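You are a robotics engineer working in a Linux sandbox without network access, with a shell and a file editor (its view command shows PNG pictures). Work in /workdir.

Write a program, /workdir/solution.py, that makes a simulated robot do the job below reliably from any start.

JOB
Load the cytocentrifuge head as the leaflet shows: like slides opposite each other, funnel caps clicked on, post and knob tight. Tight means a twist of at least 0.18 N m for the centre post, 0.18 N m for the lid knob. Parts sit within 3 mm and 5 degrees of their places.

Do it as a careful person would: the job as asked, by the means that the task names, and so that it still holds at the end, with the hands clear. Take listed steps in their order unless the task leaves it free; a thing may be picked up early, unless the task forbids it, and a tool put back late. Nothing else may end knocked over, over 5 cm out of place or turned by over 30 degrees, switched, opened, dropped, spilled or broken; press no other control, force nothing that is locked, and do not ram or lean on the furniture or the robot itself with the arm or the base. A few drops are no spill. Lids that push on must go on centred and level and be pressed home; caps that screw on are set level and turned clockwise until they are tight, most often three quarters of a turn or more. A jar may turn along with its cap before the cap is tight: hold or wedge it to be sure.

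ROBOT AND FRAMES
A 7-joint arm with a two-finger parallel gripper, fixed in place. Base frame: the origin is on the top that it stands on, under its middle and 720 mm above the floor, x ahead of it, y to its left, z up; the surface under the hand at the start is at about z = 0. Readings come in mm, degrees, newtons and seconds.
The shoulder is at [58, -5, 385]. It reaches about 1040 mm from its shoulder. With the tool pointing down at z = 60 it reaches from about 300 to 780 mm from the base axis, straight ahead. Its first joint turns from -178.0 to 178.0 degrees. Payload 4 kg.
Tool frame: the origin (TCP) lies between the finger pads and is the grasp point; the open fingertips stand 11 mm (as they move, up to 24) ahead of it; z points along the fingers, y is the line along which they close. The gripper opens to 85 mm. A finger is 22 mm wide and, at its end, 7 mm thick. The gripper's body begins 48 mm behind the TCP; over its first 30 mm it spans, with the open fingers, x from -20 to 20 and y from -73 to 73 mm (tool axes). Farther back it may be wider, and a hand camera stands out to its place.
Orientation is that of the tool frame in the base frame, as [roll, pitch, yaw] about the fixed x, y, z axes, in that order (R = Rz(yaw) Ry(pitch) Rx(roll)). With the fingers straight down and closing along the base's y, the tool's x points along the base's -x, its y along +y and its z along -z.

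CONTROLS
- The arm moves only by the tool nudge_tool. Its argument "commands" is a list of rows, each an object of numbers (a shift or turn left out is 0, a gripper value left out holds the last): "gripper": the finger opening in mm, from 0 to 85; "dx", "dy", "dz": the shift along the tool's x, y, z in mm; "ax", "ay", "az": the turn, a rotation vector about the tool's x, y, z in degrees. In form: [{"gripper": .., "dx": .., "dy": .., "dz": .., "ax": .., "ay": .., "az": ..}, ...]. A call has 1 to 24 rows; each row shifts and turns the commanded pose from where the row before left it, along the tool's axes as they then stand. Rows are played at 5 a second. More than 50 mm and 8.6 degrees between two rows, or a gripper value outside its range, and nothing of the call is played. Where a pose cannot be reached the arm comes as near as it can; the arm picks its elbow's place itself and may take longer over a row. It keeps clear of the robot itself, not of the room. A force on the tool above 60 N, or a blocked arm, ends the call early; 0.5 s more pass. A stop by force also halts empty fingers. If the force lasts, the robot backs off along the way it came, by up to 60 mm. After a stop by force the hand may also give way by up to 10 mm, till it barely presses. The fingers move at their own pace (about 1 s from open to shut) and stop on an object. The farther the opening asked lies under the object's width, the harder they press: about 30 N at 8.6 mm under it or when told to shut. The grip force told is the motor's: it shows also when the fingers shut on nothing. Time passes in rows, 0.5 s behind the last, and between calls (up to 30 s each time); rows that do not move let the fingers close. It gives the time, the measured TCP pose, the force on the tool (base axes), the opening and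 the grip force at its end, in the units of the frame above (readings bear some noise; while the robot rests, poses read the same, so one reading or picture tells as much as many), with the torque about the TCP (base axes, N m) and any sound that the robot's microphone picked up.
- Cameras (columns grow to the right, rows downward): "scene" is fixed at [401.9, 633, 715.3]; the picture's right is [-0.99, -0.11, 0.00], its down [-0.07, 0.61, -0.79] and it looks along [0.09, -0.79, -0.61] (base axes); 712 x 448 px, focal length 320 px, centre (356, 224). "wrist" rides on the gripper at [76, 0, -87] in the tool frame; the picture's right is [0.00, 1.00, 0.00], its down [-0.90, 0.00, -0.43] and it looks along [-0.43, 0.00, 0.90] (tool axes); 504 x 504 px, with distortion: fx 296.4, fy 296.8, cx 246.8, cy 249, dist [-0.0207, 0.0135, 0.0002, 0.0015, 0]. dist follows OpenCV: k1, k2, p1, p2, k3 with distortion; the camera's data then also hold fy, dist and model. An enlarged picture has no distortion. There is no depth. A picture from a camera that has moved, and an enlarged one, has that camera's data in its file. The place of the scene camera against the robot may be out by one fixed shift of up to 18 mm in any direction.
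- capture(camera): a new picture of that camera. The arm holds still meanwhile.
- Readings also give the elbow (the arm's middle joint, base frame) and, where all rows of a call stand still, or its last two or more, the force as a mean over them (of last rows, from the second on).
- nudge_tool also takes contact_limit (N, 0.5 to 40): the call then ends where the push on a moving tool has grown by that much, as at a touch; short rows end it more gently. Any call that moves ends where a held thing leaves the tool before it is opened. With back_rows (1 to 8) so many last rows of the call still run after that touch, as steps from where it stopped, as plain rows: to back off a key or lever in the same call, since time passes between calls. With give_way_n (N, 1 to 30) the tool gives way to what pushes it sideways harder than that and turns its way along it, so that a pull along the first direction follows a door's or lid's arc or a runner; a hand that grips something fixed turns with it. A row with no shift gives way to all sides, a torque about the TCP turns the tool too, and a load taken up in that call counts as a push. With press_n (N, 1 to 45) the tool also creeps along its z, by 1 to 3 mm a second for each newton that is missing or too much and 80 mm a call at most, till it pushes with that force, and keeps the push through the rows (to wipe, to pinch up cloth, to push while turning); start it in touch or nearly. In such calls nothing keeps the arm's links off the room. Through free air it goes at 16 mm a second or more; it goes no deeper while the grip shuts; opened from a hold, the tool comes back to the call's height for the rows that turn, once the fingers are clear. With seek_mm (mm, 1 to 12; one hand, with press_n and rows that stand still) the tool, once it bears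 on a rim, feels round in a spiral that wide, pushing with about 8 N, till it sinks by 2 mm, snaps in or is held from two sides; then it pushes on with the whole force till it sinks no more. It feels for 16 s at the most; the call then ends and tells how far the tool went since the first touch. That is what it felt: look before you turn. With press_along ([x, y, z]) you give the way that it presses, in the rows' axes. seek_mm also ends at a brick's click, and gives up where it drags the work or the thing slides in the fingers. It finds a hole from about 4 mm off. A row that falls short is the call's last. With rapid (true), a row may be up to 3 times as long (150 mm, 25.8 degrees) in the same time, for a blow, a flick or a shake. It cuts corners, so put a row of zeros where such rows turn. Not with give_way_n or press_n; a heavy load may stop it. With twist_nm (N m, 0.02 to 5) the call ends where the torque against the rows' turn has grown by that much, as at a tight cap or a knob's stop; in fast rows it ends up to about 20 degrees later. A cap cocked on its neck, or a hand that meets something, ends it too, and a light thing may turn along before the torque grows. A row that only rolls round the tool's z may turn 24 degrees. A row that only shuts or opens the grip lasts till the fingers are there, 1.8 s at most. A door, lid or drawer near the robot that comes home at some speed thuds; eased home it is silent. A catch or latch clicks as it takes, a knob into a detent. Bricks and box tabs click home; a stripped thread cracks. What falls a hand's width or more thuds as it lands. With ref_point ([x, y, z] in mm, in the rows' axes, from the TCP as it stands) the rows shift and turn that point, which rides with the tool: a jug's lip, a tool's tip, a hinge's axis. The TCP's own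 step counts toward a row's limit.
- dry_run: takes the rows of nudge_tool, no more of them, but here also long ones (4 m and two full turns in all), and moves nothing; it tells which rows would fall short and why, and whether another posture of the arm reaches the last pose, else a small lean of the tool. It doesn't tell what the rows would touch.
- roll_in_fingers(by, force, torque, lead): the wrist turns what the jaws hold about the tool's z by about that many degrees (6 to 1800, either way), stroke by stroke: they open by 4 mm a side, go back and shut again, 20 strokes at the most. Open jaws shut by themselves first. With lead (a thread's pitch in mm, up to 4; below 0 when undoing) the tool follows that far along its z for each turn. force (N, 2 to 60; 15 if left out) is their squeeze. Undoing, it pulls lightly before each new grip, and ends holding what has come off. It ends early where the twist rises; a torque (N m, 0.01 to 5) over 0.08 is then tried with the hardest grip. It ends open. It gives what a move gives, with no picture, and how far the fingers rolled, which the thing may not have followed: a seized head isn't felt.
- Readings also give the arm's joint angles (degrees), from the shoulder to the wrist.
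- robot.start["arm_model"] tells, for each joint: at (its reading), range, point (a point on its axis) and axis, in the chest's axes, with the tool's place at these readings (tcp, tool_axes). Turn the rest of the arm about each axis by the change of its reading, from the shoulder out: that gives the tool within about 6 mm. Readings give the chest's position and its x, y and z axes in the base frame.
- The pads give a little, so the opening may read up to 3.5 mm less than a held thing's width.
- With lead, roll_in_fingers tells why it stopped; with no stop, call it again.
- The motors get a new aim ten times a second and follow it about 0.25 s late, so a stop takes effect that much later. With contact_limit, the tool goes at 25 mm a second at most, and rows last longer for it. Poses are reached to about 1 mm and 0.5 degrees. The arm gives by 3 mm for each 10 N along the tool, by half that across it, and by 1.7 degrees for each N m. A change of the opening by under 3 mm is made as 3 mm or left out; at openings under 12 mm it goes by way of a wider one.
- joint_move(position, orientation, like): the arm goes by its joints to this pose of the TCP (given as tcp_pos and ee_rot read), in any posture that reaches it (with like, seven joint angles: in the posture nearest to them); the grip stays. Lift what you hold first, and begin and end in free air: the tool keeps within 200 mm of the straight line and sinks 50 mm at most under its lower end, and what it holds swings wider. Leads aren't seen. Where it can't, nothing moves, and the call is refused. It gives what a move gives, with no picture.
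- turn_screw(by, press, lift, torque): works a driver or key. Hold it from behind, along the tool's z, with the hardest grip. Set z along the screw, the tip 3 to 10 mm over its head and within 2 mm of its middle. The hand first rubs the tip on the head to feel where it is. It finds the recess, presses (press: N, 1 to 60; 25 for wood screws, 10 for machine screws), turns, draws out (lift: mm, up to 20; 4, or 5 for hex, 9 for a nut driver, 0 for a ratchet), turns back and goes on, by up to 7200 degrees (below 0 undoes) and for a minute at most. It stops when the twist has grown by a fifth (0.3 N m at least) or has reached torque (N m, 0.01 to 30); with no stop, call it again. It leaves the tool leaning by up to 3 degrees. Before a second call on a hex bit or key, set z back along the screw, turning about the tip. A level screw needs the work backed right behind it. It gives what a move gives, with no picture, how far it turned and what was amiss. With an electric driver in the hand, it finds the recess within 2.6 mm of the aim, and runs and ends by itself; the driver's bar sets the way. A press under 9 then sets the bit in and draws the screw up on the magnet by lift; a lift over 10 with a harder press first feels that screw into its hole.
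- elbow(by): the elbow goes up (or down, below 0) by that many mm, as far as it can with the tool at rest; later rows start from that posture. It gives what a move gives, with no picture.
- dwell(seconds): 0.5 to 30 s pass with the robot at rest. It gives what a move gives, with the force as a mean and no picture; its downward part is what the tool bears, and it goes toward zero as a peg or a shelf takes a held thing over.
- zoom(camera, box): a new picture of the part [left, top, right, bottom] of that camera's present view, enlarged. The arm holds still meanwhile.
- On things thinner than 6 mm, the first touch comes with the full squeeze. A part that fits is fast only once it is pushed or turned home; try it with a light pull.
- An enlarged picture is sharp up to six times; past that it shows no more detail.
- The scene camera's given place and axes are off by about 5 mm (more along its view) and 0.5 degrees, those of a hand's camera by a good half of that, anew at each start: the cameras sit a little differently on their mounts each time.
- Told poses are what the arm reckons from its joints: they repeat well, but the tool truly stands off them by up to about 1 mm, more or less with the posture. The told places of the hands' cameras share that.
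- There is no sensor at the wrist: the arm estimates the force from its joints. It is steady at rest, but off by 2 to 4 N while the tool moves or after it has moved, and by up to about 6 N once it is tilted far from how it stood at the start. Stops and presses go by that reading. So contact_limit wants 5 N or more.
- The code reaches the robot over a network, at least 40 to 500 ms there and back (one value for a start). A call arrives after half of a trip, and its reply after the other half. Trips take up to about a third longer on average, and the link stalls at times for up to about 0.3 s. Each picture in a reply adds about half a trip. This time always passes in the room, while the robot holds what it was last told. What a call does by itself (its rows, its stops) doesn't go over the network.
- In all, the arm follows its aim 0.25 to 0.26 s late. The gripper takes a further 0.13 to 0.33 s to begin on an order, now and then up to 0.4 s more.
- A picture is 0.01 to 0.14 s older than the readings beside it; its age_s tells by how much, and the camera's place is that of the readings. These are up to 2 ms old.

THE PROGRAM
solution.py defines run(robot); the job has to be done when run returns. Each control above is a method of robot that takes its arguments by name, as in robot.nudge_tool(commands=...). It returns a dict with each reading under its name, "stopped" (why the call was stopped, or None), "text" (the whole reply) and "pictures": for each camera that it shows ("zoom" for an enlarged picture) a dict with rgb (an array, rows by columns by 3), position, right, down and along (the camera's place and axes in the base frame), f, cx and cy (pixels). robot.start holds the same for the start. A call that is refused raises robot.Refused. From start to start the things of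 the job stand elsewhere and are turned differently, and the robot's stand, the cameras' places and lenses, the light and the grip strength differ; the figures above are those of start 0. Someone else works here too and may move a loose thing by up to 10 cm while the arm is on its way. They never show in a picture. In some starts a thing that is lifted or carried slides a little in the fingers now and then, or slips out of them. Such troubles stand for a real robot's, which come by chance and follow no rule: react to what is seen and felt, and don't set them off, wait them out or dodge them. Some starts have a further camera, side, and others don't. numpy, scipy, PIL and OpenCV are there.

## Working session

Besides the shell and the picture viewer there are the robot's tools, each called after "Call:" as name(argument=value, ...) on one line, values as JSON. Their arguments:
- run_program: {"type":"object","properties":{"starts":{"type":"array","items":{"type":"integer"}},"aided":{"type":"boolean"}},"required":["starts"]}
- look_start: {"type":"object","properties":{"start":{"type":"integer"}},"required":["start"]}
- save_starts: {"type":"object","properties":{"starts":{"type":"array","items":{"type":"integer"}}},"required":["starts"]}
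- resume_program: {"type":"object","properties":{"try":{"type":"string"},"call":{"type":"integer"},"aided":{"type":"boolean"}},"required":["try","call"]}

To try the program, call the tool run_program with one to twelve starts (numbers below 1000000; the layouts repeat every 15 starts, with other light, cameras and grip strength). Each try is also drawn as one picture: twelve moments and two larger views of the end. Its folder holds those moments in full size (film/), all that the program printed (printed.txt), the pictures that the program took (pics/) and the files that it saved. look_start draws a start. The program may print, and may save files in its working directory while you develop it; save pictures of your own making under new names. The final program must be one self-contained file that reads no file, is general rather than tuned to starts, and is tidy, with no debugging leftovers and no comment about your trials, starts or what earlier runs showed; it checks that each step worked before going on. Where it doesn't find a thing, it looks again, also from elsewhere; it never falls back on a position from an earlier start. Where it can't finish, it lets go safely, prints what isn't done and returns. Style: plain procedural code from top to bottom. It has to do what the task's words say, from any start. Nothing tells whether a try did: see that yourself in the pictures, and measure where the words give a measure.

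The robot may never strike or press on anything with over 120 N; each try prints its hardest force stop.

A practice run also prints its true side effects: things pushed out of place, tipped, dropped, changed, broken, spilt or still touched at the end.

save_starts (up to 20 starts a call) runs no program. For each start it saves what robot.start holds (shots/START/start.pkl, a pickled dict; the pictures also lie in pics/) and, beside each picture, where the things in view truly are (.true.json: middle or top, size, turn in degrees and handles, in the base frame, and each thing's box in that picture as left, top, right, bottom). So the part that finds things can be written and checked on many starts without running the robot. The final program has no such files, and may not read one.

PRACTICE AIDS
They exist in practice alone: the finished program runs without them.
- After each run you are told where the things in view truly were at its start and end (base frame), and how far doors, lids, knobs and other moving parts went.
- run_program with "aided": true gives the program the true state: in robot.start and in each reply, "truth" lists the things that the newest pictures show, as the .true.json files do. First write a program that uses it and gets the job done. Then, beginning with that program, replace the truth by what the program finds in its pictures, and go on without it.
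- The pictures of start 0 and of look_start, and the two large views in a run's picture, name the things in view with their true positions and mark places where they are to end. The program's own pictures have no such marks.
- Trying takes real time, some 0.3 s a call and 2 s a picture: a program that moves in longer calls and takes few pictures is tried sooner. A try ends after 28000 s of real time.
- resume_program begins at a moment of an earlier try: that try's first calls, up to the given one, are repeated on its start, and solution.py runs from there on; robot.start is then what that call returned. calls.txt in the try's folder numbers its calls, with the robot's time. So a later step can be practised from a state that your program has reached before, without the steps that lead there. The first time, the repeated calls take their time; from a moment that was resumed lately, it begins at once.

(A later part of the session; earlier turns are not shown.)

```bash
cd /workdir && wc -l src/*.py dev.py && cat src/a_head.py src/d_motion.py src/e_finding.py
```

```text
   84 src/a_head.py
  120 src/b_shapes.py
  203 src/c_vision.py
  194 src/d_motion.py
  167 src/e_finding.py
   98 src/f_planning.py
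  289 src/g_handling.py
  165 src/h_job.py
   18 src/i_run.py
   91 dev.py
 1429 total
"""Loads the cytocentrifuge head in the leaflet's order: carrier plate, centre post, clips, slides,
funnels, caps, lid, knob.

Each part is found by matching an edge model to pictures of the hand camera, is measured again in
the fingers, and is lowered into its measured seat with a limit on the force. Lengths are in mm,
angles in degrees, and a pose is a 4 x 4 matrix.
"""
import itertools
import math
from types import SimpleNamespace

import cv2
import numpy as np
from scipy.ndimage import gaussian_filter1d
from scipy.optimize import least_squares
from scipy.spatial import ConvexHull
from scipy.spatial.transform import Rotation

UP = np.array([0.0, 0.0, 1.0])


class Trouble(Exception):
    """A step that could not be done."""


# ---------------------------------------------------------------- poses

def turn(vector):
    return Rotation.from_rotvec(np.asarray(vector, float), degrees=True).as_matrix()


def rotvec(rot):
    return Rotation.from_matrix(rot[:3, :3]).as_rotvec(degrees=True)


def pose(place=(0, 0, 0), rot=None):
    result = np.eye(4)
    result[:3, 3] = place
    if rot is not None:
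        result[:3, :3] = rot[:3, :3]
    return result


def upright(place, yaw=0.0):
    return pose(place, turn([0, 0, yaw]))


def shifted(frame, by):
    return pose(frame[:3, 3] + by, frame)


def inverse(frame):
    return pose(-frame[:3, :3].T @ frame[:3, 3], frame[:3, :3].T)


def apply(frame, points):
    return np.asarray(points, float) @ frame[:3, :3].T + frame[:3, 3]


def heading(yaw):
    return np.array([math.cos(math.radians(yaw)), math.sin(math.radians(yaw)), 0.0])


def bearing(vector):
    return math.degrees(math.atan2(vector[1], vector[0]))


def yaw_of(frame):
    return bearing(frame[:3, 0])


def tilt_of(frame):
    return math.degrees(math.acos(min(1.0, abs(frame[2, 2]))))


def wrap(angle, period=360.0):
    return (angle + period / 2) % period - period / 2


def apart(a, b):
    """Level distance between two poses."""
    return float(np.linalg.norm(a[:2, 3] - b[:2, 3]))


# ---------------------------------------------------------------- moving the arm
# arm.tool is the measured pose of the tool and arm.aim the pose last commanded. While the fingers
# hold a part, arm.part is that thing and arm.hold its pose in the tool frame.

SHOULDER = np.array([60.0, 0.0, 385.0])
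WRIST_TO_TCP = 310.0
REACH = (256.0, 724.0)
CLEAR_HEIGHT = 165.0
ROW_KEYS = ("dx", "dy", "dz", "ax", "ay", "az")
FINGERS_DOWN = np.diag([1.0, -1.0, -1.0])

arm = SimpleNamespace()


def hand(yaw, lean=0.0):
    """The tool pointing down with its camera towards yaw, the fingertips leaning towards that side."""
    return turn([0, 0, yaw]) @ FINGERS_DOWN @ turn([0, lean, 0])


def yaw_and_lean(tool):
    """Splits the tool's orientation into a yaw and a lean (a rotation vector in the tool's axes)."""
    axis = np.cross(-UP, tool[:3, 2])
    size = np.linalg.norm(axis)
    level = turn(-axis / max(size, 1e-9) * math.degrees(math.atan2(size, -tool[2, 2]))) @ tool[:3, :3]
    return yaw_of(level), rotvec(level.T @ tool[:3, :3])


def azimuth(frame):
    return bearing(frame[:3, 3] - SHOULDER)


def stretch(tool):
    return np.linalg.norm(tool[:3, 3] - WRIST_TO_TCP * tool[:3, 2] - SHOULDER)


def in_reach(tool):
    return REACH[0] <= stretch(tool) <= REACH[1]


def leaned_into_reach(tool):
    axis = np.cross(heading(azimuth(tool)), UP)
    for _ in range(100):
        if in_reach(tool):
            break
        tool = pose(tool[:3, 3], turn(axis * (0.5 if stretch(tool) > REACH[1] else -0.5)) @ tool[:3, :3])
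    return tool


def note(reply):
    arm.tool = pose(reply["tcp_pos"], Rotation.from_euler("xyz", reply["ee_rot"], degrees=True).as_matrix())
    arm.roll = reply["joint angles"][6]
    arm.force = np.array(reply["ft_force"])
    arm.opening = reply["opening"]
    arm.heard += str(reply.get("heard", ""))
    if arm.part is not None:
        arm.part.frame = arm.tool @ arm.hold
    return reply


def play(rows, **options):
    """Plays rows in as many calls as they need; tells why they stopped, if they did."""
    for first in range(0, len(rows), 24):
        stopped = note(arm.robot.nudge_tool(commands=rows[first:first + 24], **options))["stopped"]
        if stopped:
            arm.aim, arm.aim_known = arm.tool, False
        if arm.part is not None and arm.opening < arm.part.kind.width - 5.5:
            name, arm.part = arm.part.kind.name, None
            raise Trouble(f"the {name} has slipped out of the fingers")
        if stopped:
            return stopped
    return None


def rows_through(poses, step):
    rows, last = [], arm.aim
    for goal in poses:
        shift, spin = goal[:3, 3] - last[:3, 3], rotvec(inverse(last) @ goal)
        count = max(1, math.ceil(max(np.linalg.norm(shift) / step, np.linalg.norm(spin) / 8.3)))
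        for i in range(count):
            local = (last[:3, :3] @ turn(spin * i / count)).T @ shift
            rows.append(dict(zip(ROW_KEYS, (np.concatenate([local, spin]) / count).tolist())))
        last = goal
    return rows


def move(*poses, step=45, opening=None, **options):
    """Goes through poses in free air and comes to rest; tells why it stopped, if it did."""
    rows = rows_through(poses, step) + [{"dz": 0.0}] * 2
    if opening is not None:
        rows[0]["gripper"] = float(opening)
    stopped = play(rows, **options)
    if stopped:
        return stopped
    error = inverse(poses[-1]) @ arm.tool
    if np.linalg.norm(error[:3, 3]) > 5 or np.linalg.norm(rotvec(error)) > 3:
        arm.aim, arm.aim_known = arm.tool, False
        return "fell short"
    trust = 0.4 if arm.aim_known else 1.0
    arm.aim, arm.aim_known = poses[-1] @ pose(error[:3, 3] * trust, turn(rotvec(error) * trust)), True
    return None


def set_fingers(opening):
    play([{"gripper": float(opening)}, {"dz": 0.0}, {"dz": 0.0}])


def row_length():
    return 45 if arm.part is None else 30


def route(goal, way):
    """Poses that lead up, across and down to a goal. The hand turns the way that its last joint allows."""
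    (yaw0, lean0), (yaw1, lean1) = yaw_and_lean(arm.aim), yaw_and_lean(goal)
    roll0 = arm.roll + wrap(yaw0 - azimuth(arm.aim) - arm.roll)
    roll1 = wrap(yaw1 - azimuth(goal))
    if way:
        roll1 -= math.copysign(360, roll1)
    yaw0, yaw1 = azimuth(arm.aim) + roll0, azimuth(goal) + roll1
    below = 25 if arm.part is None else np.linalg.norm(arm.hold[:3, 3]) + 5
    start, end = arm.aim[:3, 3].copy(), goal[:3, 3].copy()
    start[2] = end[2] = max(start[2], end[2], CLEAR_HEIGHT + below)
    count = math.ceil(max(np.linalg.norm(end - start) / row_length(), (abs(yaw1 - yaw0) + np.linalg.norm(lean1 - lean0)) / 8, 1))
    return [leaned_into_reach(pose(start + (end - start) * u, hand(yaw0 + (yaw1 - yaw0) * u) @ turn(lean0 + (lean1 - lean0) * u)))
            for u in np.linspace(0, 1, count + 1)] + [goal]


def travel(goal, opening=None):
    for way in (0, 0, 1):
        stopped = move(*route(goal, way), step=row_length(), opening=opening)
        if not stopped:
            return
    raise Trouble(f"the arm did not get to {goal[:3, 3].round()}: {stopped}")


# ---------------------------------------------------------------- the hand camera

def camera_pose(picture):
    axes = np.column_stack([picture["right"], picture["down"], picture["along"]])
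    return pose(picture["position"], Rotation.from_matrix(axes).as_matrix())


def begin(robot):
    arm.robot, arm.part, arm.hold, arm.heard = robot, None, None, ""
    note(robot.start)
    arm.aim, arm.aim_known = arm.tool, True
    picture = robot.start["pictures"]["wrist"]
    arm.mount = inverse(arm.tool) @ camera_pose(picture)
    arm.mount_error = np.eye(4)
    arm.lens = SimpleNamespace(focal=picture["f"], centre=np.array([picture["cx"], picture["cy"]]),
                               size=np.array(picture["rgb"].shape[1::-1]))


def enlarge(left, top, side):
    """A view of a square part of the hand camera's picture."""
    picture = arm.robot.zoom(camera="wrist", box=[left, top, left + side, top + side])["pictures"]["zoom"]
    told = camera_pose(picture)
    return SimpleNamespace(image=np.array(picture["rgb"], np.uint8), told=told, camera=told @ arm.mount_error,
                           focal=picture["f"], centre=np.array([picture["cx"], picture["cy"]]) - 0.5,
                           solids=moved_solids(hand_shape(arm.opening).solids, arm.tool), fields={})


def look(model, frame, margin):
    """A view that just holds a shape at a pose, with a margin round it."""
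    points = points_of(model)
    whole = SimpleNamespace(camera=arm.tool @ arm.mount @ arm.mount_error, **vars(arm.lens))
    pixels = project(whole, apply(frame, points)).clip(0, whole.size)
    border = margin * whole.focal / np.linalg.norm(whole.camera[:3, 3] - apply(frame, np.mean(points, 0)))
    side = int(np.clip(np.ptp(pixels, axis=0).max() + 2 * border, whole.size.min() / 5, whole.size.min() - 8))
    left, top = ((pixels.min(0) + pixels.max(0) - side) / 2).clip(0, whole.size - side)
    return enlarge(int(left), int(top), side)


def camera_over(point, yaw, distance, slant=0.0):
    """The tool pose that puts the camera at a distance over a point, slanting towards the side of yaw."""
    eye = point + distance * (UP * math.cos(math.radians(slant)) + heading(yaw) * math.sin(math.radians(slant)))
    rot = hand(yaw)
    for _ in range(3):
        rot = leaned_into_reach(pose(eye - rot @ arm.mount[:3, 3], rot))[:3, :3]
    return leaned_into_reach(pose(eye - rot @ arm.mount[:3, 3], rot))


SURVEYS = (((660, 22, (-32, 0, 32)), (430, 8, (48, 0, -48)), (330, -20, (-45, 5, 55))),
           ((400, -10, (70, 25, -22, -70)), (580, 12, (-50, -17, 17, 50)), (720, 28, (18, -18))))


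def survey(round_):
    """Views of the whole work space from above; each round takes them from other places."""
    views = []
    side = int(0.62 * arm.lens.size.min())
    for radius, lean, bearings in SURVEYS[round_]:
        for towards in bearings:
            travel(leaned_into_reach(pose(SHOULDER * (1, 1, 0) + radius * heading(towards) + 335 * UP, hand(towards, lean))))
            views += [enlarge(left, 0, side) for left in (0, int(arm.lens.size[0]) - side)]
    return views


# ---------------------------------------------------------------- finding the things

TRAY_TOP = 4.0
MAP_STEP = 1.25


def kind(name, model, count, period, level, hues=(), width=0, tip=0, entry=0, slack=2.0, holder=None, bulk=None):
    """What is known of one kind of part.

    period: the turn after which it looks the same again (0 if round); level: the height of its most
    telling edges; width and tip: how wide the fingers meet it and how high over its foot they end;
    entry: how high over its seat it first engages; slack: how high it may stand when it is let go;
    holder: what hides its foot on the tray; bulk: the room it takes, where the model does not tell."""
    points = points_of(model)
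    return SimpleNamespace(name=name, model=model, count=count, period=period, level=level, hues=hues, width=width,
                           opening=width + 18, tip=tip, entry=entry, slack=slack, holder=holder, bulk=bulk or model,
                           resting=joined(model, shape(solids=holder.solids)) if holder else model,
                           points=points, height=points[:, 2].max(), radius=np.linalg.norm(points[:, :2], axis=1).max())


KINDS = {k.name: k for k in (
    kind("bowl", BOWL, 1, 90, 40.5, bulk=BOWL_WALL),
    kind("plate", PLATE, 1, 90, 18, (215,), 47.4, 9, 21),
    kind("post", POST, 1, 0, 69, (44,), 25.5, 43, 16, 7),
    kind("clip", CLIP, 4, 360, 55, (), 34, 34, 12, holder=box((-20, 20), (-11, 11), (0, 7))),
    kind("slide", SLIDE, 4, 180, 76, (-12, 47), 26, 61, 52, 3, holder=box((-16, 16), (-5, 5), (0, 25))),
    kind("funnel", FUNNEL, 4, 360, 66, (), 22, 52.5, 46, 3, holder=box((-16, 16), (-5, 5), (0, 14))),
    kind("cap", CAP, 4, 0, 11.6, (134,), 28, 1.5, 9, 4),
    kind("lid", LID, 1, 0, 95, (), 38, 80, 32, 2.5, bulk=joined(LID, drum(0, 96, 77, 96))),
    kind("knob", KNOB, 1, 0, 21.7, (3,), 34, 8, 14, 8))}

world = SimpleNamespace()


def white_of(views):
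    pixels = np.concatenate([view.image[::8, ::8].reshape(-1, 3) for view in views]) + 1.0
    return np.median(pixels / pixels.mean(1, keepdims=True), 0)


def hue_mask(image, hue):
    hsv = cv2.cvtColor(image / (255 * world.white).astype(np.float32), cv2.COLOR_RGB2HSV)
    return (np.abs(wrap(hsv[..., 0] - hue)) < 16) & (hsv[..., 1] > 0.25) & (hsv[..., 2] > 0.08)


def templates(of_kind):
    """The middle of the edges on the kind's level, and for each trial yaw a filter that answers to them."""
    above = SimpleNamespace(camera=pose((0, 0, 5000), FINGERS_DOWN), focal=5000, centre=np.full(2, 200.0),
                            image=np.zeros((400, 400)), solids=[])
    pieces = outline(of_kind.model, np.eye(4), above, 2, 2)
    pieces = pieces[(np.abs(pieces[..., 2] - of_kind.level) < 4).all(1)] @ np.array([1, 1j, 0])
    middle = pieces.mean()
    half = int(np.abs(pieces - middle).max() / MAP_STEP) + 2
    filters = {}
    for yaw in range(0, 1 if of_kind.name in ("bowl", "funnel") else min(of_kind.period, 180) or 1, 15):
        turned = (pieces - middle) * np.exp(1j * math.radians(yaw)) / MAP_STEP
        at, along = turned.mean(1) + half * (1 + 1j), turned[:, 1] - turned[:, 0]
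        kernel = np.zeros((2 * half + 1, 2 * half + 1), complex)
        np.add.at(kernel, (at.imag.round().astype(int), at.real.round().astype(int)), -(along / abs(along)) ** 2 / len(at))
        filters[yaw] = np.dstack([kernel.real, kernel.imag]).astype(np.float32)
    return np.array([middle.real, middle.imag, of_kind.level]), filters


def sightings(of_kind, filters, view, level):
    """Places where a view, laid flat on the kind's level, shows its edges and colour: (score, place, yaw)."""
    height, width = view.image.shape[:2]
    corners = unproject(view, [(0, 0), (width, 0), (0, height), (width, height)], level)
    low = np.max([corners.min(0)[:2], view.camera[:2, 3] - 450, (-100, -750)], 0)
    high = np.min([corners.max(0)[:2], view.camera[:2, 3] + 450, (1100, 750)], 0)
    if (high - low).min() < 30:
        return []
    grid = np.dstack(np.meshgrid(np.arange(low[0], high[0], MAP_STEP), np.arange(low[1], high[1], MAP_STEP), level))
    pixels = project(view, grid).astype(np.float32)
    flat = SimpleNamespace(image=cv2.remap(view.image, pixels, None, cv2.INTER_LINEAR, borderMode=cv2.BORDER_REFLECT), fields={})
    shown = inside(view, pixels, 2)
    field = edge_field(flat, 1).astype(np.float32) * shown[..., None]
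    if of_kind.hues:
        coloured = sum(hue_mask(flat.image, hue) for hue in of_kind.hues) * shown
        shown = cv2.blur(coloured.astype(np.float32), (17, 17) if of_kind.name != "slide" else (5, 5)) > 0.2
    if not shown.any():
        return []
    half = len(filters[0]) // 2
    field = np.pad(field, ((half, half), (half, half), (0, 0)))
    answers = np.array([cv2.matchTemplate(field, kernel, cv2.TM_CCORR) for kernel in filters.values()])
    score = answers.max(0) * shown
    peaks = np.argwhere((score == cv2.dilate(score, np.ones((15, 15)))) & (score > 0.12))
    return [(score[r, c], grid[r, c], list(filters)[answers[:, r, c].argmax()]) for r, c in peaks]


def best_views(views, point, count):
    """The views that look most steeply down on a point, each from another place."""
    chosen = []
    for view in sorted(views, key=lambda view: np.linalg.norm(view.camera[:2, 3] - point[:2])):
        if (len(chosen) < count and all(apart(view.camera, other.camera) > 10 for other in chosen)
                and inside(view, project(view, point), 14)):
            chosen.append(view)
    return chosen


def overlaps(frame, things):
    return any(apart(frame, thing.frame) < max(24, thing.kind.radius) for thing in things)


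def colour_shares(of_kind, rots, places, views):
    """For each of the kind's hues and each trial pose: the share of spots just under its level that show it."""
    spots = np.array([(x * of_kind.width, 0, of_kind.level - z) for x in (-0.4, -0.2, 0, 0.2, 0.4) for z in (2, 6, 10)])
    points = np.einsum("nij,pj->npi", rots, spots) + places[:, None]
    colours = np.hstack([cv2.remap(view.image, project(view, points).astype(np.float32), None, cv2.INTER_LINEAR)
                         for view in views])
    return np.array([hue_mask(colours, hue).mean(1) for hue in of_kind.hues])


def rough_fit(of_kind, guess, views):
    """The pose within a few mm of a guess that the views bear out best, and its score."""
    steps = np.array([(x, y, 0, 0, 0, a) for x in range(-8, 9, 2) for y in range(-8, 9, 2) for a in (-6, 0, 6)])
    rots, places = varied(guess, steps, np.zeros(3))
    outlines = [outline(of_kind.resting, guess, view, 12, 2) for view in views]
    score = sum(agreement(view, pieces, rots, places, 1) for view, pieces in zip(views, outlines))
    score = score / (10 + sum(map(len, outlines)))
    if of_kind.hues:
        score = score + colour_shares(of_kind, rots, places, views).max(0) / 2
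    return score.max(), pose(places[score.argmax()], rots[score.argmax()])


def candidates(of_kind, views, taken, foot):
    """Rough poses where a thing of a kind may stand, the likeliest first, each with the views that show it."""
    middle, filters = templates(of_kind)
    seen = [s for view in views for s in sightings(of_kind, filters, view, foot + of_kind.level)]
    tried, guesses = [], []
    for _, place, yaw in sorted(seen, key=lambda s: -s[0]):
        yaws = {"bowl": (-30, 0, 30), "funnel": range(0, 360, 20), "clip": (yaw, yaw + 180)}.get(of_kind.name, (yaw,))
        if len(guesses) * len(yaws) > 400:
            break
        if overlaps(pose(place), taken) or any(
                np.linalg.norm(place - other) < 7 and abs(wrap(yaw - turned, 180)) < 8 for other, turned in tried):
            continue
        tried.append((place, yaw))
        near = best_views(views, place, 3)
        if near:
            trials = [rough_fit(of_kind, upright(place, trial) @ pose(-middle), near) for trial in yaws]
            guesses.append((*max(trials, key=lambda trial: trial[0]), near))
    return [(guess, middle, near) for _, guess, near in sorted(guesses, key=lambda g: -g[0])]


def detect(of_kind, views, count, taken=(), foot=TRAY_TOP):
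    """What the views show of standing things of a kind, the likeliest first, away from the things taken.

    A find is sure if two views bear it out well. The search ends at so many sure ones."""
    found, tries = [], 0
    for guess, middle, near in candidates(of_kind, views, taken, foot):
        if tries >= 3 * count + 6 or sum(thing.sure for thing in found) >= count:
            break
        if overlaps(guess, [thing for thing in found if thing.share > 0.7]):
            continue
        tries += 1
        frame, share = fit(of_kind.resting, guess, near, (3, 3, 0, 0, 0, 15 * bool(of_kind.period)), middle)
        hue = None
        if of_kind.hues:
            colours = colour_shares(of_kind, frame[None, :3, :3], frame[None, :3, 3], near)[:, 0]
            share, hue = (share + colours.max()) / 2, of_kind.hues[colours.argmax()]
        share *= 1 if len(near) > 1 else 0.85
        if share > 0.42:
            found.append(SimpleNamespace(kind=of_kind, frame=frame, home=frame, share=share, sure=share > 0.86,
                                         hue=hue, placed=False))
    found.sort(key=lambda thing: -thing.share)
    return [thing for i, thing in enumerate(found) if not overlaps(thing.frame, found[:i])]
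```

```bash
cd /workdir && cat src/f_planning.py src/g_handling.py
```

```text
# ---------------------------------------------------------------- choosing a grasp

HOVER = 40.0


def grasp_pose(thing, twist, lean, rise):
    """The tool on a thing: turned from its x axis by twist, leaning, the lowest fingertip corner at the kind's height."""
    k = thing.kind
    rot = hand(yaw_of(thing.frame) + twist, lean)
    corner = apply(thing.frame, (0, CUP_Y if k.name == "funnel" else 0, k.tip + rise))
    aside = 11 * np.clip(lean / 30, -1, 1) if k.name == "funnel" else 0
    lift = (11 - abs(aside)) * abs(math.sin(math.radians(lean)))
    return pose(corner + lift * UP + rot @ (aside, 0, -fingertip(k.width)), rot)


def backed_off(tool, distance):
    return tool @ pose((0, 0, -distance))


def look_pose(thing, grasp):
    return leaned_into_reach(backed_off(grasp, max(55, thing.kind.height - thing.kind.tip + 30)))


def distance_to(points, solids):
    return min((points @ planes[:, :3].T + planes[:, 3]).max(1).min() for planes in solids)


def obstacles_near(frame, but):
    """Edge points and solids of all that the hand could meet near a pose."""
    shapes = [(t.kind.bulk, t.frame) for t in world.things
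              if t is not but and apart(t.frame, frame) < 240] + [(PEDESTAL, np.eye(4))]
    return SimpleNamespace(points=np.concatenate([apply(at, points_of(model)) for model, at in shapes]),
                           solids=[planes for model, at in shapes for planes in moved_solids(model.solids, at)])


def hand_at(opening):
    model = joined(hand_shape(opening), CAMERA_HOUSING)
    return SimpleNamespace(points=points_of(model), solids=model.solids)


def clearance(tool, the_hand, obstacles):
    return min(distance_to(apply(tool, the_hand.points), obstacles.solids),
               distance_to(apply(inverse(tool), obstacles.points), the_hand.solids))


def roll_of(tool):
    return abs(wrap(yaw_and_lean(tool)[0] - azimuth(tool)))


def grasps(thing):
    """The grasps (twist, lean, rise) that reach a thing without touching anything, the best first."""
    k = thing.kind
    others = obstacles_near(thing.frame, thing)
    itself = SimpleNamespace(points=apply(thing.frame, k.points), solids=moved_solids(k.model.solids, thing.frame))
    wide, narrow = hand_at(k.opening), hand_at(k.width + 5)
    options = []
    for twist in (90, -90) if k.name in ("clip", "slide") else range(-180, 180, 15):
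        for lean in range(-42, 43, 2):
            tool = grasp_pose(thing, twist, lean, 0)
            if in_reach(tool) and in_reach(shifted(tool, 35 * UP)):
                askew = abs(wrap(twist - 90, 180)) / 4 + 12 * (twist < 0) if k.name == "funnel" else 0
                options.append((abs(lean) + askew + roll_of(tool) / 60 + 20 * (roll_of(tool) > 165), twist, lean))
    for _, twist, lean in sorted(options):
        for rise in (0, 3):
            tool = grasp_pose(thing, twist, lean, rise)
            if (clearance(tool, narrow, itself) > 1.2 and clearance(tool, wide, others) > 2.5
                    and clearance(look_pose(thing, tool), wide, others) > 8):
                yield twist, lean, rise
                break


def release_opening(of_kind):
    return of_kind.width + 9


def best_place(thing, hold, places, obstacles):
    """Of some places (host, seat in its frame), the one that the hand can best bring a thing to with this hold."""
    the_hand = hand_at(release_opening(thing.kind))
    rated = []
    for rank, (host, seat) in enumerate(places):
        tool = host.frame @ seat @ inverse(hold)
        if in_reach(tool) and in_reach(shifted(tool, (thing.kind.entry + HOVER) * UP)):
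            room = clearance(tool, the_hand, obstacles)
            if room > 2:
                rated.append((roll_of(tool) / 90 + 4 * (roll_of(tool) > 165) - min(room, 10), rank))
    return places[min(rated)[1]] if rated else None


def plan(thing, places):
    """A grasp and one of the places that go together, or None."""
    obstacles = obstacles_near(places[0][0].frame, thing)
    for grasp in grasps(thing):
        place = best_place(thing, inverse(grasp_pose(thing, *grasp)) @ thing.frame, places, obstacles)
        if place:
            return grasp, place
    return None


# ---------------------------------------------------------------- keeping track of the things

SEEN = 0.56


def things_of(name, placed):
    """The placed or the loose things of a kind, the nearest to the robot first."""
    return sorted((t for t in world.things if t.kind.name == name and t.placed == placed),
                  key=lambda t: apart(t.frame, pose(SHOULDER)))


def head_anchor():
    """The thing that best shows where the head stands."""
    return (things_of("plate", True) or [world.bowl])[0]


def relocate(thing, frame):
    """Gives a thing its new pose. What is built into the head goes along with it."""
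    if thing is head_anchor():
        change = frame @ inverse(thing.frame)
        for other in world.things:
            if other.placed and other is not thing:
                other.frame = change @ other.frame
    thing.frame = frame


def measure(thing, views, span, model=None, pivot=None):
    """Fits a thing near its last pose, with its neighbours in the way: the pose and the share of edges seen."""
    solids = [planes for other in world.things if other is not thing and apart(other.frame, thing.frame) < 180
              for planes in moved_solids(other.kind.model.solids, other.frame)]
    views = [SimpleNamespace(**{**vars(view), "solids": view.solids + solids}) for view in views]
    span = np.array(span, float) * (1, 1, 1, 1, 1, bool(thing.kind.period))
    return fit(model or thing.kind.model, thing.frame, views, span, (0, 0, thing.kind.height / 2) if pivot is None else pivot)


def grip_point(of_kind):
    return np.array([0, CUP_Y * (of_kind.name == "funnel"), of_kind.tip + 5])


def measure_loose(thing):
    """Measures a loose thing in a new view, also as if it were turned otherwise; tells whether it is there."""
    k, before = thing.kind, thing.frame
    view, pivot = look(k.model, before, 12), grip_point(k) * (1, 1, 0)
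    fits = []
    for yaw in {"clip": (0, 180), "funnel": (0, -20, 20)}.get(k.name, (0,)):
        thing.frame = changed(before, (0, 0, 0, 0, 0, yaw), pivot)
        fits.append(measure(thing, [view], (8, 8, 0, 2 * (k.name == "slide"), 0, 14), k.resting, pivot))
    frame, share = max(fits, key=lambda result: result[1])
    thing.frame = frame if share > SEEN else before
    return share > SEEN


def confirmed(thing):
    """Checks a doubtful find in enlarged views from high above, before the hand goes down to it."""
    for side in (0, 70):
        travel(camera_over(apply(thing.frame, 30 * UP), azimuth(thing.frame) + side, 400, 12))
        if measure_loose(thing):
            thing.frame = upright(thing.frame[:3, 3], yaw_of(thing.frame))
            return True
    return False


def views_around(frame):
    """Wide views of a place from three sides, one after the other."""
    for side in (0, 90, -90):
        travel(camera_over(frame[:3, 3] * (1, 1, 0), azimuth(frame) + side, 430, 8))
        yield [look(shape(rings=[(0, 0, 30, 170)]), upright(frame[:3, 3] * (1, 1, 0)), 0)]


def find_head():
    """Looks for the head when it is not where it was: first around that place, then everywhere."""
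    anchor, views = head_anchor(), []
    for more in itertools.chain(views_around(anchor.frame), (survey(n) for n in (0, 1))):
        views += more
        found = detect(anchor.kind, views, 1, foot=anchor.frame[2, 3])
        if found and found[0].share > (0.7 if len(views) < 3 else 0.55):
            turned = wrap(yaw_of(found[0].frame) - yaw_of(anchor.frame), anchor.kind.period)
            return relocate(anchor, upright(found[0].frame[:3, 3], yaw_of(anchor.frame) + turned))
    raise Trouble("the bowl is not to be found")


def head_stands_still():
    """Checks from above that the head stands where it stood, and looks for it if not."""
    anchor = head_anchor()
    if measure(anchor, [look(anchor.kind.model, anchor.frame, 5)], (3, 3, 1, 0, 0, 3))[1] > SEEN:
        return True
    find_head()
    return False


def calibrate():
    """Measures the bowl's hub from four sides, which also shows how the camera truly sits on the hand."""
    bowl, sights = world.bowl, []
    for side, distance, slant in ((0, 300, 15), (-130, 170, 25), (-45, 170, 5), (45, 170, 30), (130, 170, 15)):
        travel(camera_over(apply(bowl.frame, 30 * UP), azimuth(bowl.frame) + side, distance, slant))
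        model = HUB if sights else BOWL
        view = look(model, bowl.frame, 14)
        frame, share = measure(bowl, [view], (9, 9, 4, 0, 0, 5 if sights else 45), model)
        if share < SEEN:
            return False
        if not sights:
            bowl.frame = upright(frame[:3, 3] * (1, 1, 0), yaw_of(frame))
        sights.append(matches(model, frame, view, 3))
    error, frame = mount_error_from(sights, bowl.frame)
    if max(np.median(np.abs(misses(m, frame, m.view))) for m in sights) > 3:
        return False
    arm.mount_error, bowl.frame = error, frame
    return True


def take_stock(views, round_):
    """Finds all the loose things anew in the views of one survey, and takes the other survey if any is missing."""
    world.things = [thing for thing in world.things if thing.placed]
    for last in (False, True):
        for name in ("plate", "post", "knob", "cap", "lid", "funnel", "slide", "clip"):
            missing = KINDS[name].count - sum(thing.kind.name == name for thing in world.things)
            for thing in detect(KINDS[name], views, missing, world.things)[:missing + 3] if missing else ():
                if missing and (thing.sure or confirmed(thing)) and not overlaps(thing.frame, world.things):
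                    world.things.append(thing)
                    missing -= 1
        if last or len(world.things) == sum(k.count for k in KINDS.values()):
            return
        views = views + survey(1 - round_)


def find_things():
    views = survey(0)
    world.white = white_of(views)
    world.things = detect(KINDS["bowl"], views, 1, foot=0)[:1]
    if not world.things or world.things[0].share < 0.65:
        world.things = detect(KINDS["bowl"], views + survey(1), 1, foot=0)[:1]
    if not world.things:
        raise Trouble("the bowl is not to be found")
    world.bowl = world.things[0]
    world.bowl.placed = True
    for _ in range(4):
        if calibrate():
            for view in views:
                view.camera = view.told @ arm.mount_error
            return take_stock(views, 0)
        find_head()
    raise Trouble("the bowl's hub could not be measured")


# ---------------------------------------------------------------- taking and placing a part

def let_go():
    """Opens the fingers and draws them back clear of the thing that they held."""
    thing, arm.part = arm.part, None
    set_fingers(release_opening(thing.kind))
    move(look_pose(thing, arm.tool))


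def inspect(thing, grasp):
    """Measures a thing from just behind a grasp; tells whether it is turned about as the grasp supposes."""
    k, before = thing.kind, thing.frame
    travel(look_pose(thing, grasp_pose(thing, *grasp)), opening=k.opening)
    if thing.placed:
        frame, share = measure(thing, [look(k.model, before, 12)], (4, 4, 5, 0, 0, 5))
        thing.frame = frame if share > SEEN else before
    if not (share > SEEN if thing.placed else measure_loose(thing)):
        raise Trouble(f"the {k.name} is not where it was")
    return abs(wrap(yaw_of(thing.frame) - yaw_of(before))) < 12


def grip(thing, grasp):
    """Closes the fingers on a thing that has just been inspected."""
    k = thing.kind
    tool = grasp_pose(thing, *grasp)
    if move(look_pose(thing, tool), tool, contact_limit=12):
        move(look_pose(thing, tool))
        raise Trouble(f"the fingers met something on their way to the {k.name}")
    set_fingers(0)
    arm.part, arm.hold = thing, inverse(arm.tool) @ thing.frame
    if abs(arm.opening - k.width + 1) > 4:
        let_go()
        raise Trouble(f"the fingers did not close on the {k.name}")


def take(thing, grasp):
    grip(thing, grasp)
    seated = thing.placed or thing.kind.holder
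    thing.home, thing.placed = thing.home if thing.placed else thing.frame, False
    move(shifted(arm.aim, 35 * UP) if seated else backed_off(arm.aim, 35), step=12)


def measure_hold(view):
    """Measures how the held part sits in the fingers. It counts as tipped only if that fits clearly better."""
    thing = arm.part
    frame, share = measure(thing, [view], (4, 4, 9, 0, 0, 5), pivot=grip_point(thing.kind))
    if share < 0.8:
        tipped, tipped_share = measure(thing, [view], (4, 4, 9, 10, 10, 5), pivot=grip_point(thing.kind))
        if tipped_share > share + 0.12:
            frame, share = tipped, tipped_share
    if share < SEEN:
        raise Trouble(f"the {thing.kind.name} does not sit in the fingers as it should")
    thing.frame, arm.hold = frame, inverse(arm.tool) @ frame


def tool_for(seat, rise):
    """The tool pose that holds the part so high over a seat."""
    return shifted(seat, rise * UP) @ inverse(arm.hold)


def hover_over(seat, entry):
    """Holds the part over a seat, measures its hold, and gives a view of both."""
    travel(tool_for(seat, entry + HOVER))
    mouth = shape(rings=[(0, 0, z, 22) for z in (entry - 25, entry)])
    view = look(joined(moved(arm.part.kind.model, pose((entry + HOVER) * UP)), mouth), seat, 5)
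    measure_hold(view)
    return view


def lower(seat, entry):
    """Lowers the held part to a touch, slowly where it enters and where it lands; tells how high it stands."""
    goal = tool_for(seat, entry + 4)
    for _ in range(3):
        if move(goal) or apart(arm.tool, goal) < 0.55:
            break
    rises = [entry + 4.0]
    while rises[-1] > -7:
        rises.append(rises[-1] - (5 if 7 < rises[-1] < entry - 6 else 1.4))
    move(*[shifted(arm.aim, (rise - rises[0]) * UP) for rise in rises[1:]], contact_limit=9)
    return arm.part.frame[2, 3] - seat[2, 3]


def set_down(frame):
    """Stands the held part on a free spot or in an empty holder."""
    thing = arm.part
    entry = points_of(thing.kind.holder)[:, 2].max() if thing.kind.holder else 0
    for _ in range(3):
        hover_over(frame, entry)
        if lower(frame, entry) < 3:
            let_go()
            thing.frame = frame
            return
        move(tool_for(frame, entry + HOVER), step=12)
    raise Trouble(f"the {thing.kind.name} cannot be set down")


def put_back():
    """Frees the hand: what it holds goes back to where it stood, by sight or else by touch."""
    try:
        if arm.part is not None:
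            set_down(arm.part.home)
    except Trouble as trouble:
        print(trouble)
        if arm.part is not None:
            travel(tool_for(arm.part.home, 70))
            move(tool_for(arm.part.home, -8), step=3, contact_limit=9)
            let_go()


def insert(host, seat):
    """Brings the held part into a seat, which is given in the frame of its host."""
    k = arm.part.kind
    for _ in range(5):
        above = tool_for(host.frame @ seat, CLEAR_HEIGHT - (host.frame @ seat)[2, 3])
        travel(leaned_into_reach(above @ pose((-125, 0, 0)) if host is world.bowl else above))
        if not head_stands_still():
            continue
        view = hover_over(host.frame @ seat, k.entry)
        if host is not world.bowl:
            frame, share = measure(host, [view], (2.5, 2.5, 0, 0, 0, 2))
            if share < SEEN:
                continue
            relocate(host, frame)
        if -3.5 < lower(host.frame @ seat, k.entry) < k.slack:
            return
        move(tool_for(host.frame @ seat, k.entry + HOVER), step=12)
    raise Trouble(f"the {k.name} does not go into its seat")


def stands_in(thing, seat, slack):
    """Looks, from other sides too if need be, whether a thing that has been let go stands in its seat."""
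    for side in (None, 90, -90):
        thing.frame = upright(thing.frame[:3, 3], yaw_of(thing.frame))
        if side:
            travel(camera_over(apply(thing.frame, thing.kind.height * UP), azimuth(thing.frame) + side, 200, 15))
        frame, share = measure(thing, [look(thing.kind.model, thing.frame, 8)], (5, 5, 3, 0, 0, 5))
        if share > SEEN:
            thing.frame = frame
            turned = abs(wrap(yaw_of(frame) - yaw_of(seat))) if thing.kind.period else 0
            if apart(frame, seat) < 2.8 and frame[2, 3] - seat[2, 3] < slack + 1 and turned < 5:
                thing.frame = seat
                return True
    return False
```

```bash
cd /workdir && cat src/h_job.py src/i_run.py dev.py build.sh fs.py
```

```text
# ---------------------------------------------------------------- the steps of the job

TIGHT_TORQUE = 0.33
THREAD_LEAD = 1.25
MOST_PUSH = 46.0


def all_round(host, place):
    return [(host, upright(place, yaw)) for yaw in range(0, 360, 15)]


def bring_nearer(thing):
    """Moves a part that cannot be fitted from where it stands to a place where another of its kind stood."""
    homes = [other.home for other in things_of(thing.kind.name, True)]
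    for home in sorted(homes, key=lambda home: apart(home, pose(SHOULDER))):
        choice = plan(thing, [(SimpleNamespace(frame=home), np.eye(4))])
        if choice and apart(home, thing.frame) > 30:
            if inspect(thing, choice[0]):
                take(thing, choice[0])
                set_down(home)
            return
    raise Trouble(f"there is no way to take the {thing.kind.name}")


def next_part(name, hue, places):
    """The farthest loose part of a kind that can go straight to one of the places, and the plan for it."""
    loose = [thing for thing in things_of(name, False) if hue in (None, thing.hue)]
    if not loose:
        raise Trouble(f"a {name} is not to be found")
    for thing in loose[::-1]:
        if name == "slide" and thing.frame[:3, 1] @ places[0][0].home[:3, 1] < 0:
            thing.frame = thing.frame @ upright((0, 0, 0), 180)
        if name == "plate":
            quarters = round((yaw_of(thing.frame) - yaw_of(world.bowl.frame)) / 90)
            thing.frame = thing.frame @ upright((0, 0, 0), -90 * quarters)
        choice = plan(thing, places)
        if choice:
            return thing, choice
    return loose[0], None


def install(name, places, hue=None):
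    """Puts a part of a kind into one of some places (host, seat in its frame); tells which part and place."""
    misplaced = None
    for attempt in range(9):
        try:
            thing, choice = (misplaced, plan(misplaced, places)) if misplaced else next_part(name, hue, places)
            if choice is None:
                bring_nearer(thing)
                continue
            grasp, place = choice
            if not inspect(thing, grasp):
                continue
            take(thing, grasp)
            insert(*place)
            let_go()
            thing.placed = True
            if stands_in(thing, place[0].frame @ place[1], thing.kind.slack):
                return thing, place
            print(f"the {name} does not stand in its seat")
            misplaced = thing
        except Trouble as trouble:
            print(trouble)
            put_back()
            if misplaced:
                misplaced.placed, misplaced = False, None
            take_stock(survey(attempt % 2), attempt % 2)
    raise Trouble(f"a {name} could not be put in")


def tighten(thing):
    """Screws down a post or knob that stands on its stud."""
    seat = inverse(head_anchor().frame) @ thing.frame
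    for _ in range(4):
        try:
            grasp = next((g for g in grasps(thing) if g[1] == 0), None)
            if grasp is None:
                raise Trouble(f"the hand cannot stand upright over the {thing.kind.name}")
            inspect(thing, grasp)
            grip(thing, grasp)
        except Trouble as trouble:
            print(trouble)
            find_head()
            continue
        for _ in range(4):
            stopped = note(arm.robot.roll_in_fingers(by=1800, force=30, torque=TIGHT_TORQUE, lead=THREAD_LEAD))["stopped"]
            if stopped:
                break
        arm.aim, arm.aim_known = arm.tool, False
        let_go()
        if stands_in(thing, head_anchor().frame @ seat, 1.5) and "torque asked" in str(stopped):
            return
    raise Trouble(f"the {thing.kind.name} did not get tight")


def click_on(cap):
    """Presses a cap with the shut fingertips until it snaps. The hand keeps the funnel from leaning away."""
    tool = pose(apply(cap.frame, (0, 0, cap.kind.height + 1.5 + fingertip(0))), hand(yaw_and_lean(arm.tool)[0]))
    for _ in range(3):
        if "snap" in arm.heard:
            break
        move(shifted(tool, 45 * UP), shifted(tool, 6 * UP), opening=0)
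        move(shifted(tool, -6 * UP), step=1.5, contact_limit=6)
        start = arm.tool
        for _ in range(14):
            if "snap" in arm.heard or arm.force[2] > MOST_PUSH:
                break
            goal = shifted(arm.aim, (start - arm.tool)[:3, 3] * (0.9, 0.9, 0) - 3 * UP)
            rows, arm.aim = rows_through([goal], 45) + [{"dz": 0.0}], goal
            if play(rows):
                break
        move(start, shifted(start, 45 * UP), step=15)
    if "snap" not in arm.heard or not stands_in(cap, cap.frame, 1.5):
        raise Trouble("a cap did not click on")


def fill(name, places):
    """Puts a part of a kind into each of the places."""
    while places:
        filled = install(name, places)[1]
        places = [place for place in places if place is not filled]


def fit_plate():
    install("plate", [(world.bowl, pose((0, 0, 12)))])


def fit_post():
    tighten(install("post", all_round(head_anchor(), (0, 0, 24.5)))[0])


def fit_clips():
    fill("clip", [(head_anchor(), seat) for seat in POCKETS])


def fit_slides():
    plate = inverse(head_anchor().frame)
    clips = sorted(things_of("clip", True), key=lambda clip: bearing(apply(plate, clip.frame[:3, 3]) + (0, 9, 0)))
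    for first, hue in enumerate(KINDS["slide"].hues):
        for clip in clips[first::2]:
            install("slide", [(clip, pose((0, 4, 6)))], hue)


def fit_funnels():
    fill("funnel", [(clip, pose((0, -1.5, 6))) for clip in things_of("clip", True)])


def fit_caps():
    for funnel in things_of("funnel", True):
        arm.heard = ""
        click_on(install("cap", all_round(funnel, (0, CUP_Y, 57.5)))[0])


def fit_lid():
    install("lid", all_round(things_of("post", True)[0], (0, 0, -4.3)))


def fit_knob():
    tighten(install("knob", all_round(things_of("post", True)[0], (0, 0, 91)))[0])


STEPS = (("plate", fit_plate), ("post", fit_post), ("clips", fit_clips), ("slides", fit_slides),
         ("funnels", fit_funnels), ("caps", fit_caps), ("lid", fit_lid), ("knob", fit_knob))


def run(robot):
    begin(robot)
    left = [name for name, _ in STEPS]
    try:
        find_things()
        for name, step in STEPS:
            step()
            left.remove(name)
    except (Trouble, robot.Refused) as trouble:
        print(trouble)
    try:
        put_back()
        move(leaned_into_reach(shifted(arm.aim, max(0, 300 - arm.aim[2, 3]) * UP)))
    except (Trouble, robot.Refused) as trouble:
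        print(trouble)
    print("not done: " + ", ".join(left) if left else "the head is loaded")


# ================= development harness =================
import pickle,sys,time,traceback,os
cv2.setNumThreads(1)
np.set_printoptions(precision=1,suppress=True,linewidth=200)
DEV=SimpleNamespace(calls=0,shots=[],views=[],log=open('log.txt','w'),truth=None,t0=time.time())
def L(*a): print(DEV.calls,*a,file=DEV.log,flush=True)
class Spy:
    def __init__(s,r): s.r=r; s.start=r.start; s.Refused=r.Refused
    def __getattr__(s,n):
        def f(**k):
            rep=getattr(s.r,n)(**k); DEV.calls+=1
            if rep.get('truth'): DEV.truth=rep['truth']
            if n!='zoom':
                o={a:b for a,b in k.items() if a!='commands'}
                txt=rep['text']; extra=[l for l in txt.split('\n') if any(w in l.lower() for w in ('sound','click','thud','crack','roll','heard'))]
                L(n,len(k.get('commands',())),o or '','t%.0f/%.0f'%(rep.get('clock',0),time.time()-DEV.t0),np.array(rep['tcp_pos']),'F',np.array(rep['ft_force']),'Tz %.2f'%rep['ft_torque'][2],'op',rep['opening'],rep['grasp_force'],'J',np.array(rep['joint angles']).round().astype(int),(rep['stopped'] or '')[:110],*extra)
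            return rep
        return f
def _overlay(view,model,frame,label):
    x=view.image/max(1,np.percentile(view.image,99.5)); im=np.ascontiguousarray((x.clip(0,1)**0.7*255).astype(np.uint8))
    pc=outline(model,frame,view)
    if len(pc):
        n,m,off,w=find_edges(view,apply(frame,pc),3)
        for q,o,ww in zip(project(view,apply(frame,pc)),off,w):
            for s in q[1::3]: cv2.rectangle(im,tuple(s.round().astype(int)),tuple(s.round().astype(int)+1),(0,255,0) if ww>0 and abs(o)<1.6 else (255,0,0),-1)
    cv2.putText(im,label,(3,18),0,0.6,(255,255,0),2); return im
_fit,_measure=fit,measure
def measure(thing,views,span,model=None,pivot=None):
    global fit
    def spyfit(model,guess,vs,span,pivot,*a,**k):
        f,s=_fit(model,guess,vs,span,pivot,*a,**k); d=inverse(guess)@f
        who=sys._getframe(4).f_code.co_name; n=len(DEV.shots); DEV.shots.append(n)
        L('  FIT',n,who,thing.kind.name,'%.2f'%s,'d',d[:3,3],rotvec(d),'at',f[:3,3],'y%.1f tilt%.1f'%(yaw_of(f),tilt_of(f)))
        cv2.imwrite('f%03d.jpg'%n,_overlay(vs[0],model,f,'%d %s %s %.2f'%(n,who,thing.kind.name,s))[:,:,::-1])
        pickle.dump(dict(views=[dict(vars(v),image=v.image.astype(np.uint8),fields={}) for v in vs],name=thing.kind.name,guess=guess,frame=f,span=span,pivot=pivot,tool=arm.tool,who=who),open('f%03d.pkl'%n,'wb'))
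        return f,s
    fit=lambda *a,**k: spyfit(*a,**k)
    try: return _measure(thing,views,span,model,pivot)
    finally: fit=_fit
_survey=survey
def survey(n):
    v=_survey(n); DEV.views+=v if len(DEV.views)<38 else []; L('SURVEY',n); return v
def save_views():
    pickle.dump([dict(vars(v),image=v.image.astype(np.uint8),fields={}) for v in DEV.views],open('survey.pkl','wb'))
def snap(tag):
    ks={id(t):t.kind for t in world.things}
    for t in world.things: t.kind=t.kind.name
    pickle.dump((vars(world),{k:v for k,v in vars(arm).items() if k!='robot'},DEV.calls),open('state_%s.pkl'%tag,'wb'))
    for t in world.things: t.kind=ks[id(t)]
    L('SNAP',tag,'real %.0fs'%(time.time()-DEV.t0))
def restore(robot,path):
    w,a,DEV.calls=pickle.load(open(path,'rb')); vars(world).update(w); vars(arm).update(a); arm.robot=robot
    for t in world.things: t.kind=KINDS[t.kind]; t.home=getattr(t,'home',t.frame)

_lower=lower
def lower(seat,entry):
    h=_lower(seat,entry); e=inverse(seat)@arm.part.frame; L('  LOWERED',arm.part.kind.name,e[:3,3],rotvec(e)); return h
_take=take
def take(thing,grasp):
    L('TAKE',thing.kind.name,grasp); return _take(thing,grasp)
_print=print
def print(*a,**k):
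    _print(*a,**k)
    if 'file' not in k: L('PRINT',*a)
_stock=take_stock
def take_stock(views,r):
    _stock(views,r); save_views()
    for v in DEV.views: v.fields.clear()
    L('THINGS',*['%s%s y%.0f %.2f;'%(t.kind.name,t.frame[:2,3].round(),yaw_of(t.frame),t.share) for t in world.things if not t.placed])
_find=find_things
def find_things():
    _find(); L('mount',arm.mount_error[:3,3],rotvec(arm.mount_error)); snap('found')
def _wrap(n,f):
    def g(): f(); snap(n)
    return g
STEPS=tuple((n,_wrap(n,f)) for n,f in STEPS)
_run=run
def dev_run(robot,resume=None,until=None):
    global STEPS,begin,find_things
    robot=Spy(robot); names=[n for n,_ in STEPS]
    if until: STEPS=STEPS[:names.index(until)+1]
    if resume:
        tag=resume.split('_')[-1][:-4]; tag=tag+'s' if tag+'s' in names else tag
        STEPS=STEPS[names.index(tag)+1:] if tag in names else STEPS
        def begin(robot): restore(robot,resume); arm.heard=''
        def find_things(): pass
    try: _run(robot); _print('real %.0f s'%(time.time()-DEV.t0))
    except Exception: traceback.print_exc(file=sys.stdout); traceback.print_exc(file=DEV.log)
def run(robot): dev_run(robot)
#!/bin/bash
# build.sh [dev files...] : concatenates the sources into solution.py
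cd /workdir; cat src/[a-i]_*.py "$@" > solution.py; python3 -m py_compile solution.py && wc -l solution.py
import sys,cv2,glob
from tools import sheet
r=glob.glob(f'runs/{sys.argv[1]}*')[0]; ids=[i for a in sys.argv[2:] for i in (range(int(a.split('-')[0]),int(a.split('-')[1])+1) if '-' in a else [int(a)])]
ims=[cv2.imread(f'{r}/f{i:03d}.jpg')[:,:,::-1] for i in ids]
sheet('a',ims,min(len(ims),4 if len(ims)>6 else 3),0.8 if len(ims)>6 else 1,labels=['']*len(ims))
```

```bash
cd /workdir && ls runs/ | tail -14; ls runs/017_start10 | grep -v '^f[0-9]' ; grep -n "PRINT\|SNAP\|THINGS\|TAKE" runs/017_start10/log.txt | cut -c1-600
```

```text
016_start0
016_start1
016_start2
016_start3
017_start10
017_start11
017_start12
017_start13
017_start4
017_start5
017_start6
017_start7
017_start8
017_start9
calls.txt
film
film.png
log.txt
pics
printed.txt
solution.py
state_clips.pkl
state_found.pkl
state_plate.pkl
state_post.pkl
state_slides.pkl
survey.pkl
101:111 THINGS plate[318. 100.] y43 0.83; post[180. 177.] y6 0.76; knob[250. 241.] y0 0.95; cap[ 618. -220.] y6 1.00; cap[ 578. -261.] y-6 0.98; cap[ 697. -138.] y6 0.94; cap[ 658. -179.] y0 0.82; lid[ 738. -318.] y6 0.75; funnel[ 853. -193.] y136 0.82; funnel[ 803. -144.] y136 0.80; funnel[753. -95.] y136 0.79; slide[359. 245.] y133 0.89; slide[311. 297.] y133 0.86; slide[453. 141.] y133 0.82; slide[406. 193.] y132 0.74; clip[403. 286.] y133 0.87; clip[358. 339.] y133 0.83; clip[499. 183.] y133 0.81; clip[452. 235.] y133 0.78; funnel[ 905. -241.] y137 0.91;
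103:111 SNAP found real 455s
106:113 TAKE plate (75, 0, 0)
120:125 SNAP plate real 524s
123:127 TAKE post (30, -8, 0)
147:148 SNAP post real 810s
152:151 TAKE clip (-90, 0, 0)
170:165 TAKE clip (-90, 0, 0)
188:179 TAKE clip (-90, 0, 0)
208:195 TAKE clip (-90, 0, 0)
223:207 SNAP clips real 1072s
226:209 TAKE slide (-90, 0, 0)
244:224 TAKE slide (-90, 0, 0)
263:240 TAKE slide (-90, 0, 0)
281:255 TAKE slide (-90, 0, 0)
296:267 SNAP slides real 1362s
301:269 TAKE funnel (90, -16, 0)
320:283 TAKE funnel (90, 0, 0)
341:299 TAKE funnel (60, -24, 0)
363:316 PRINT the funnel is not where it was
373:331 PRINT the arm did not get to [ 197. -376.  335.]: fell short
375:332 PRINT not done: funnels, caps, lid, knob
```

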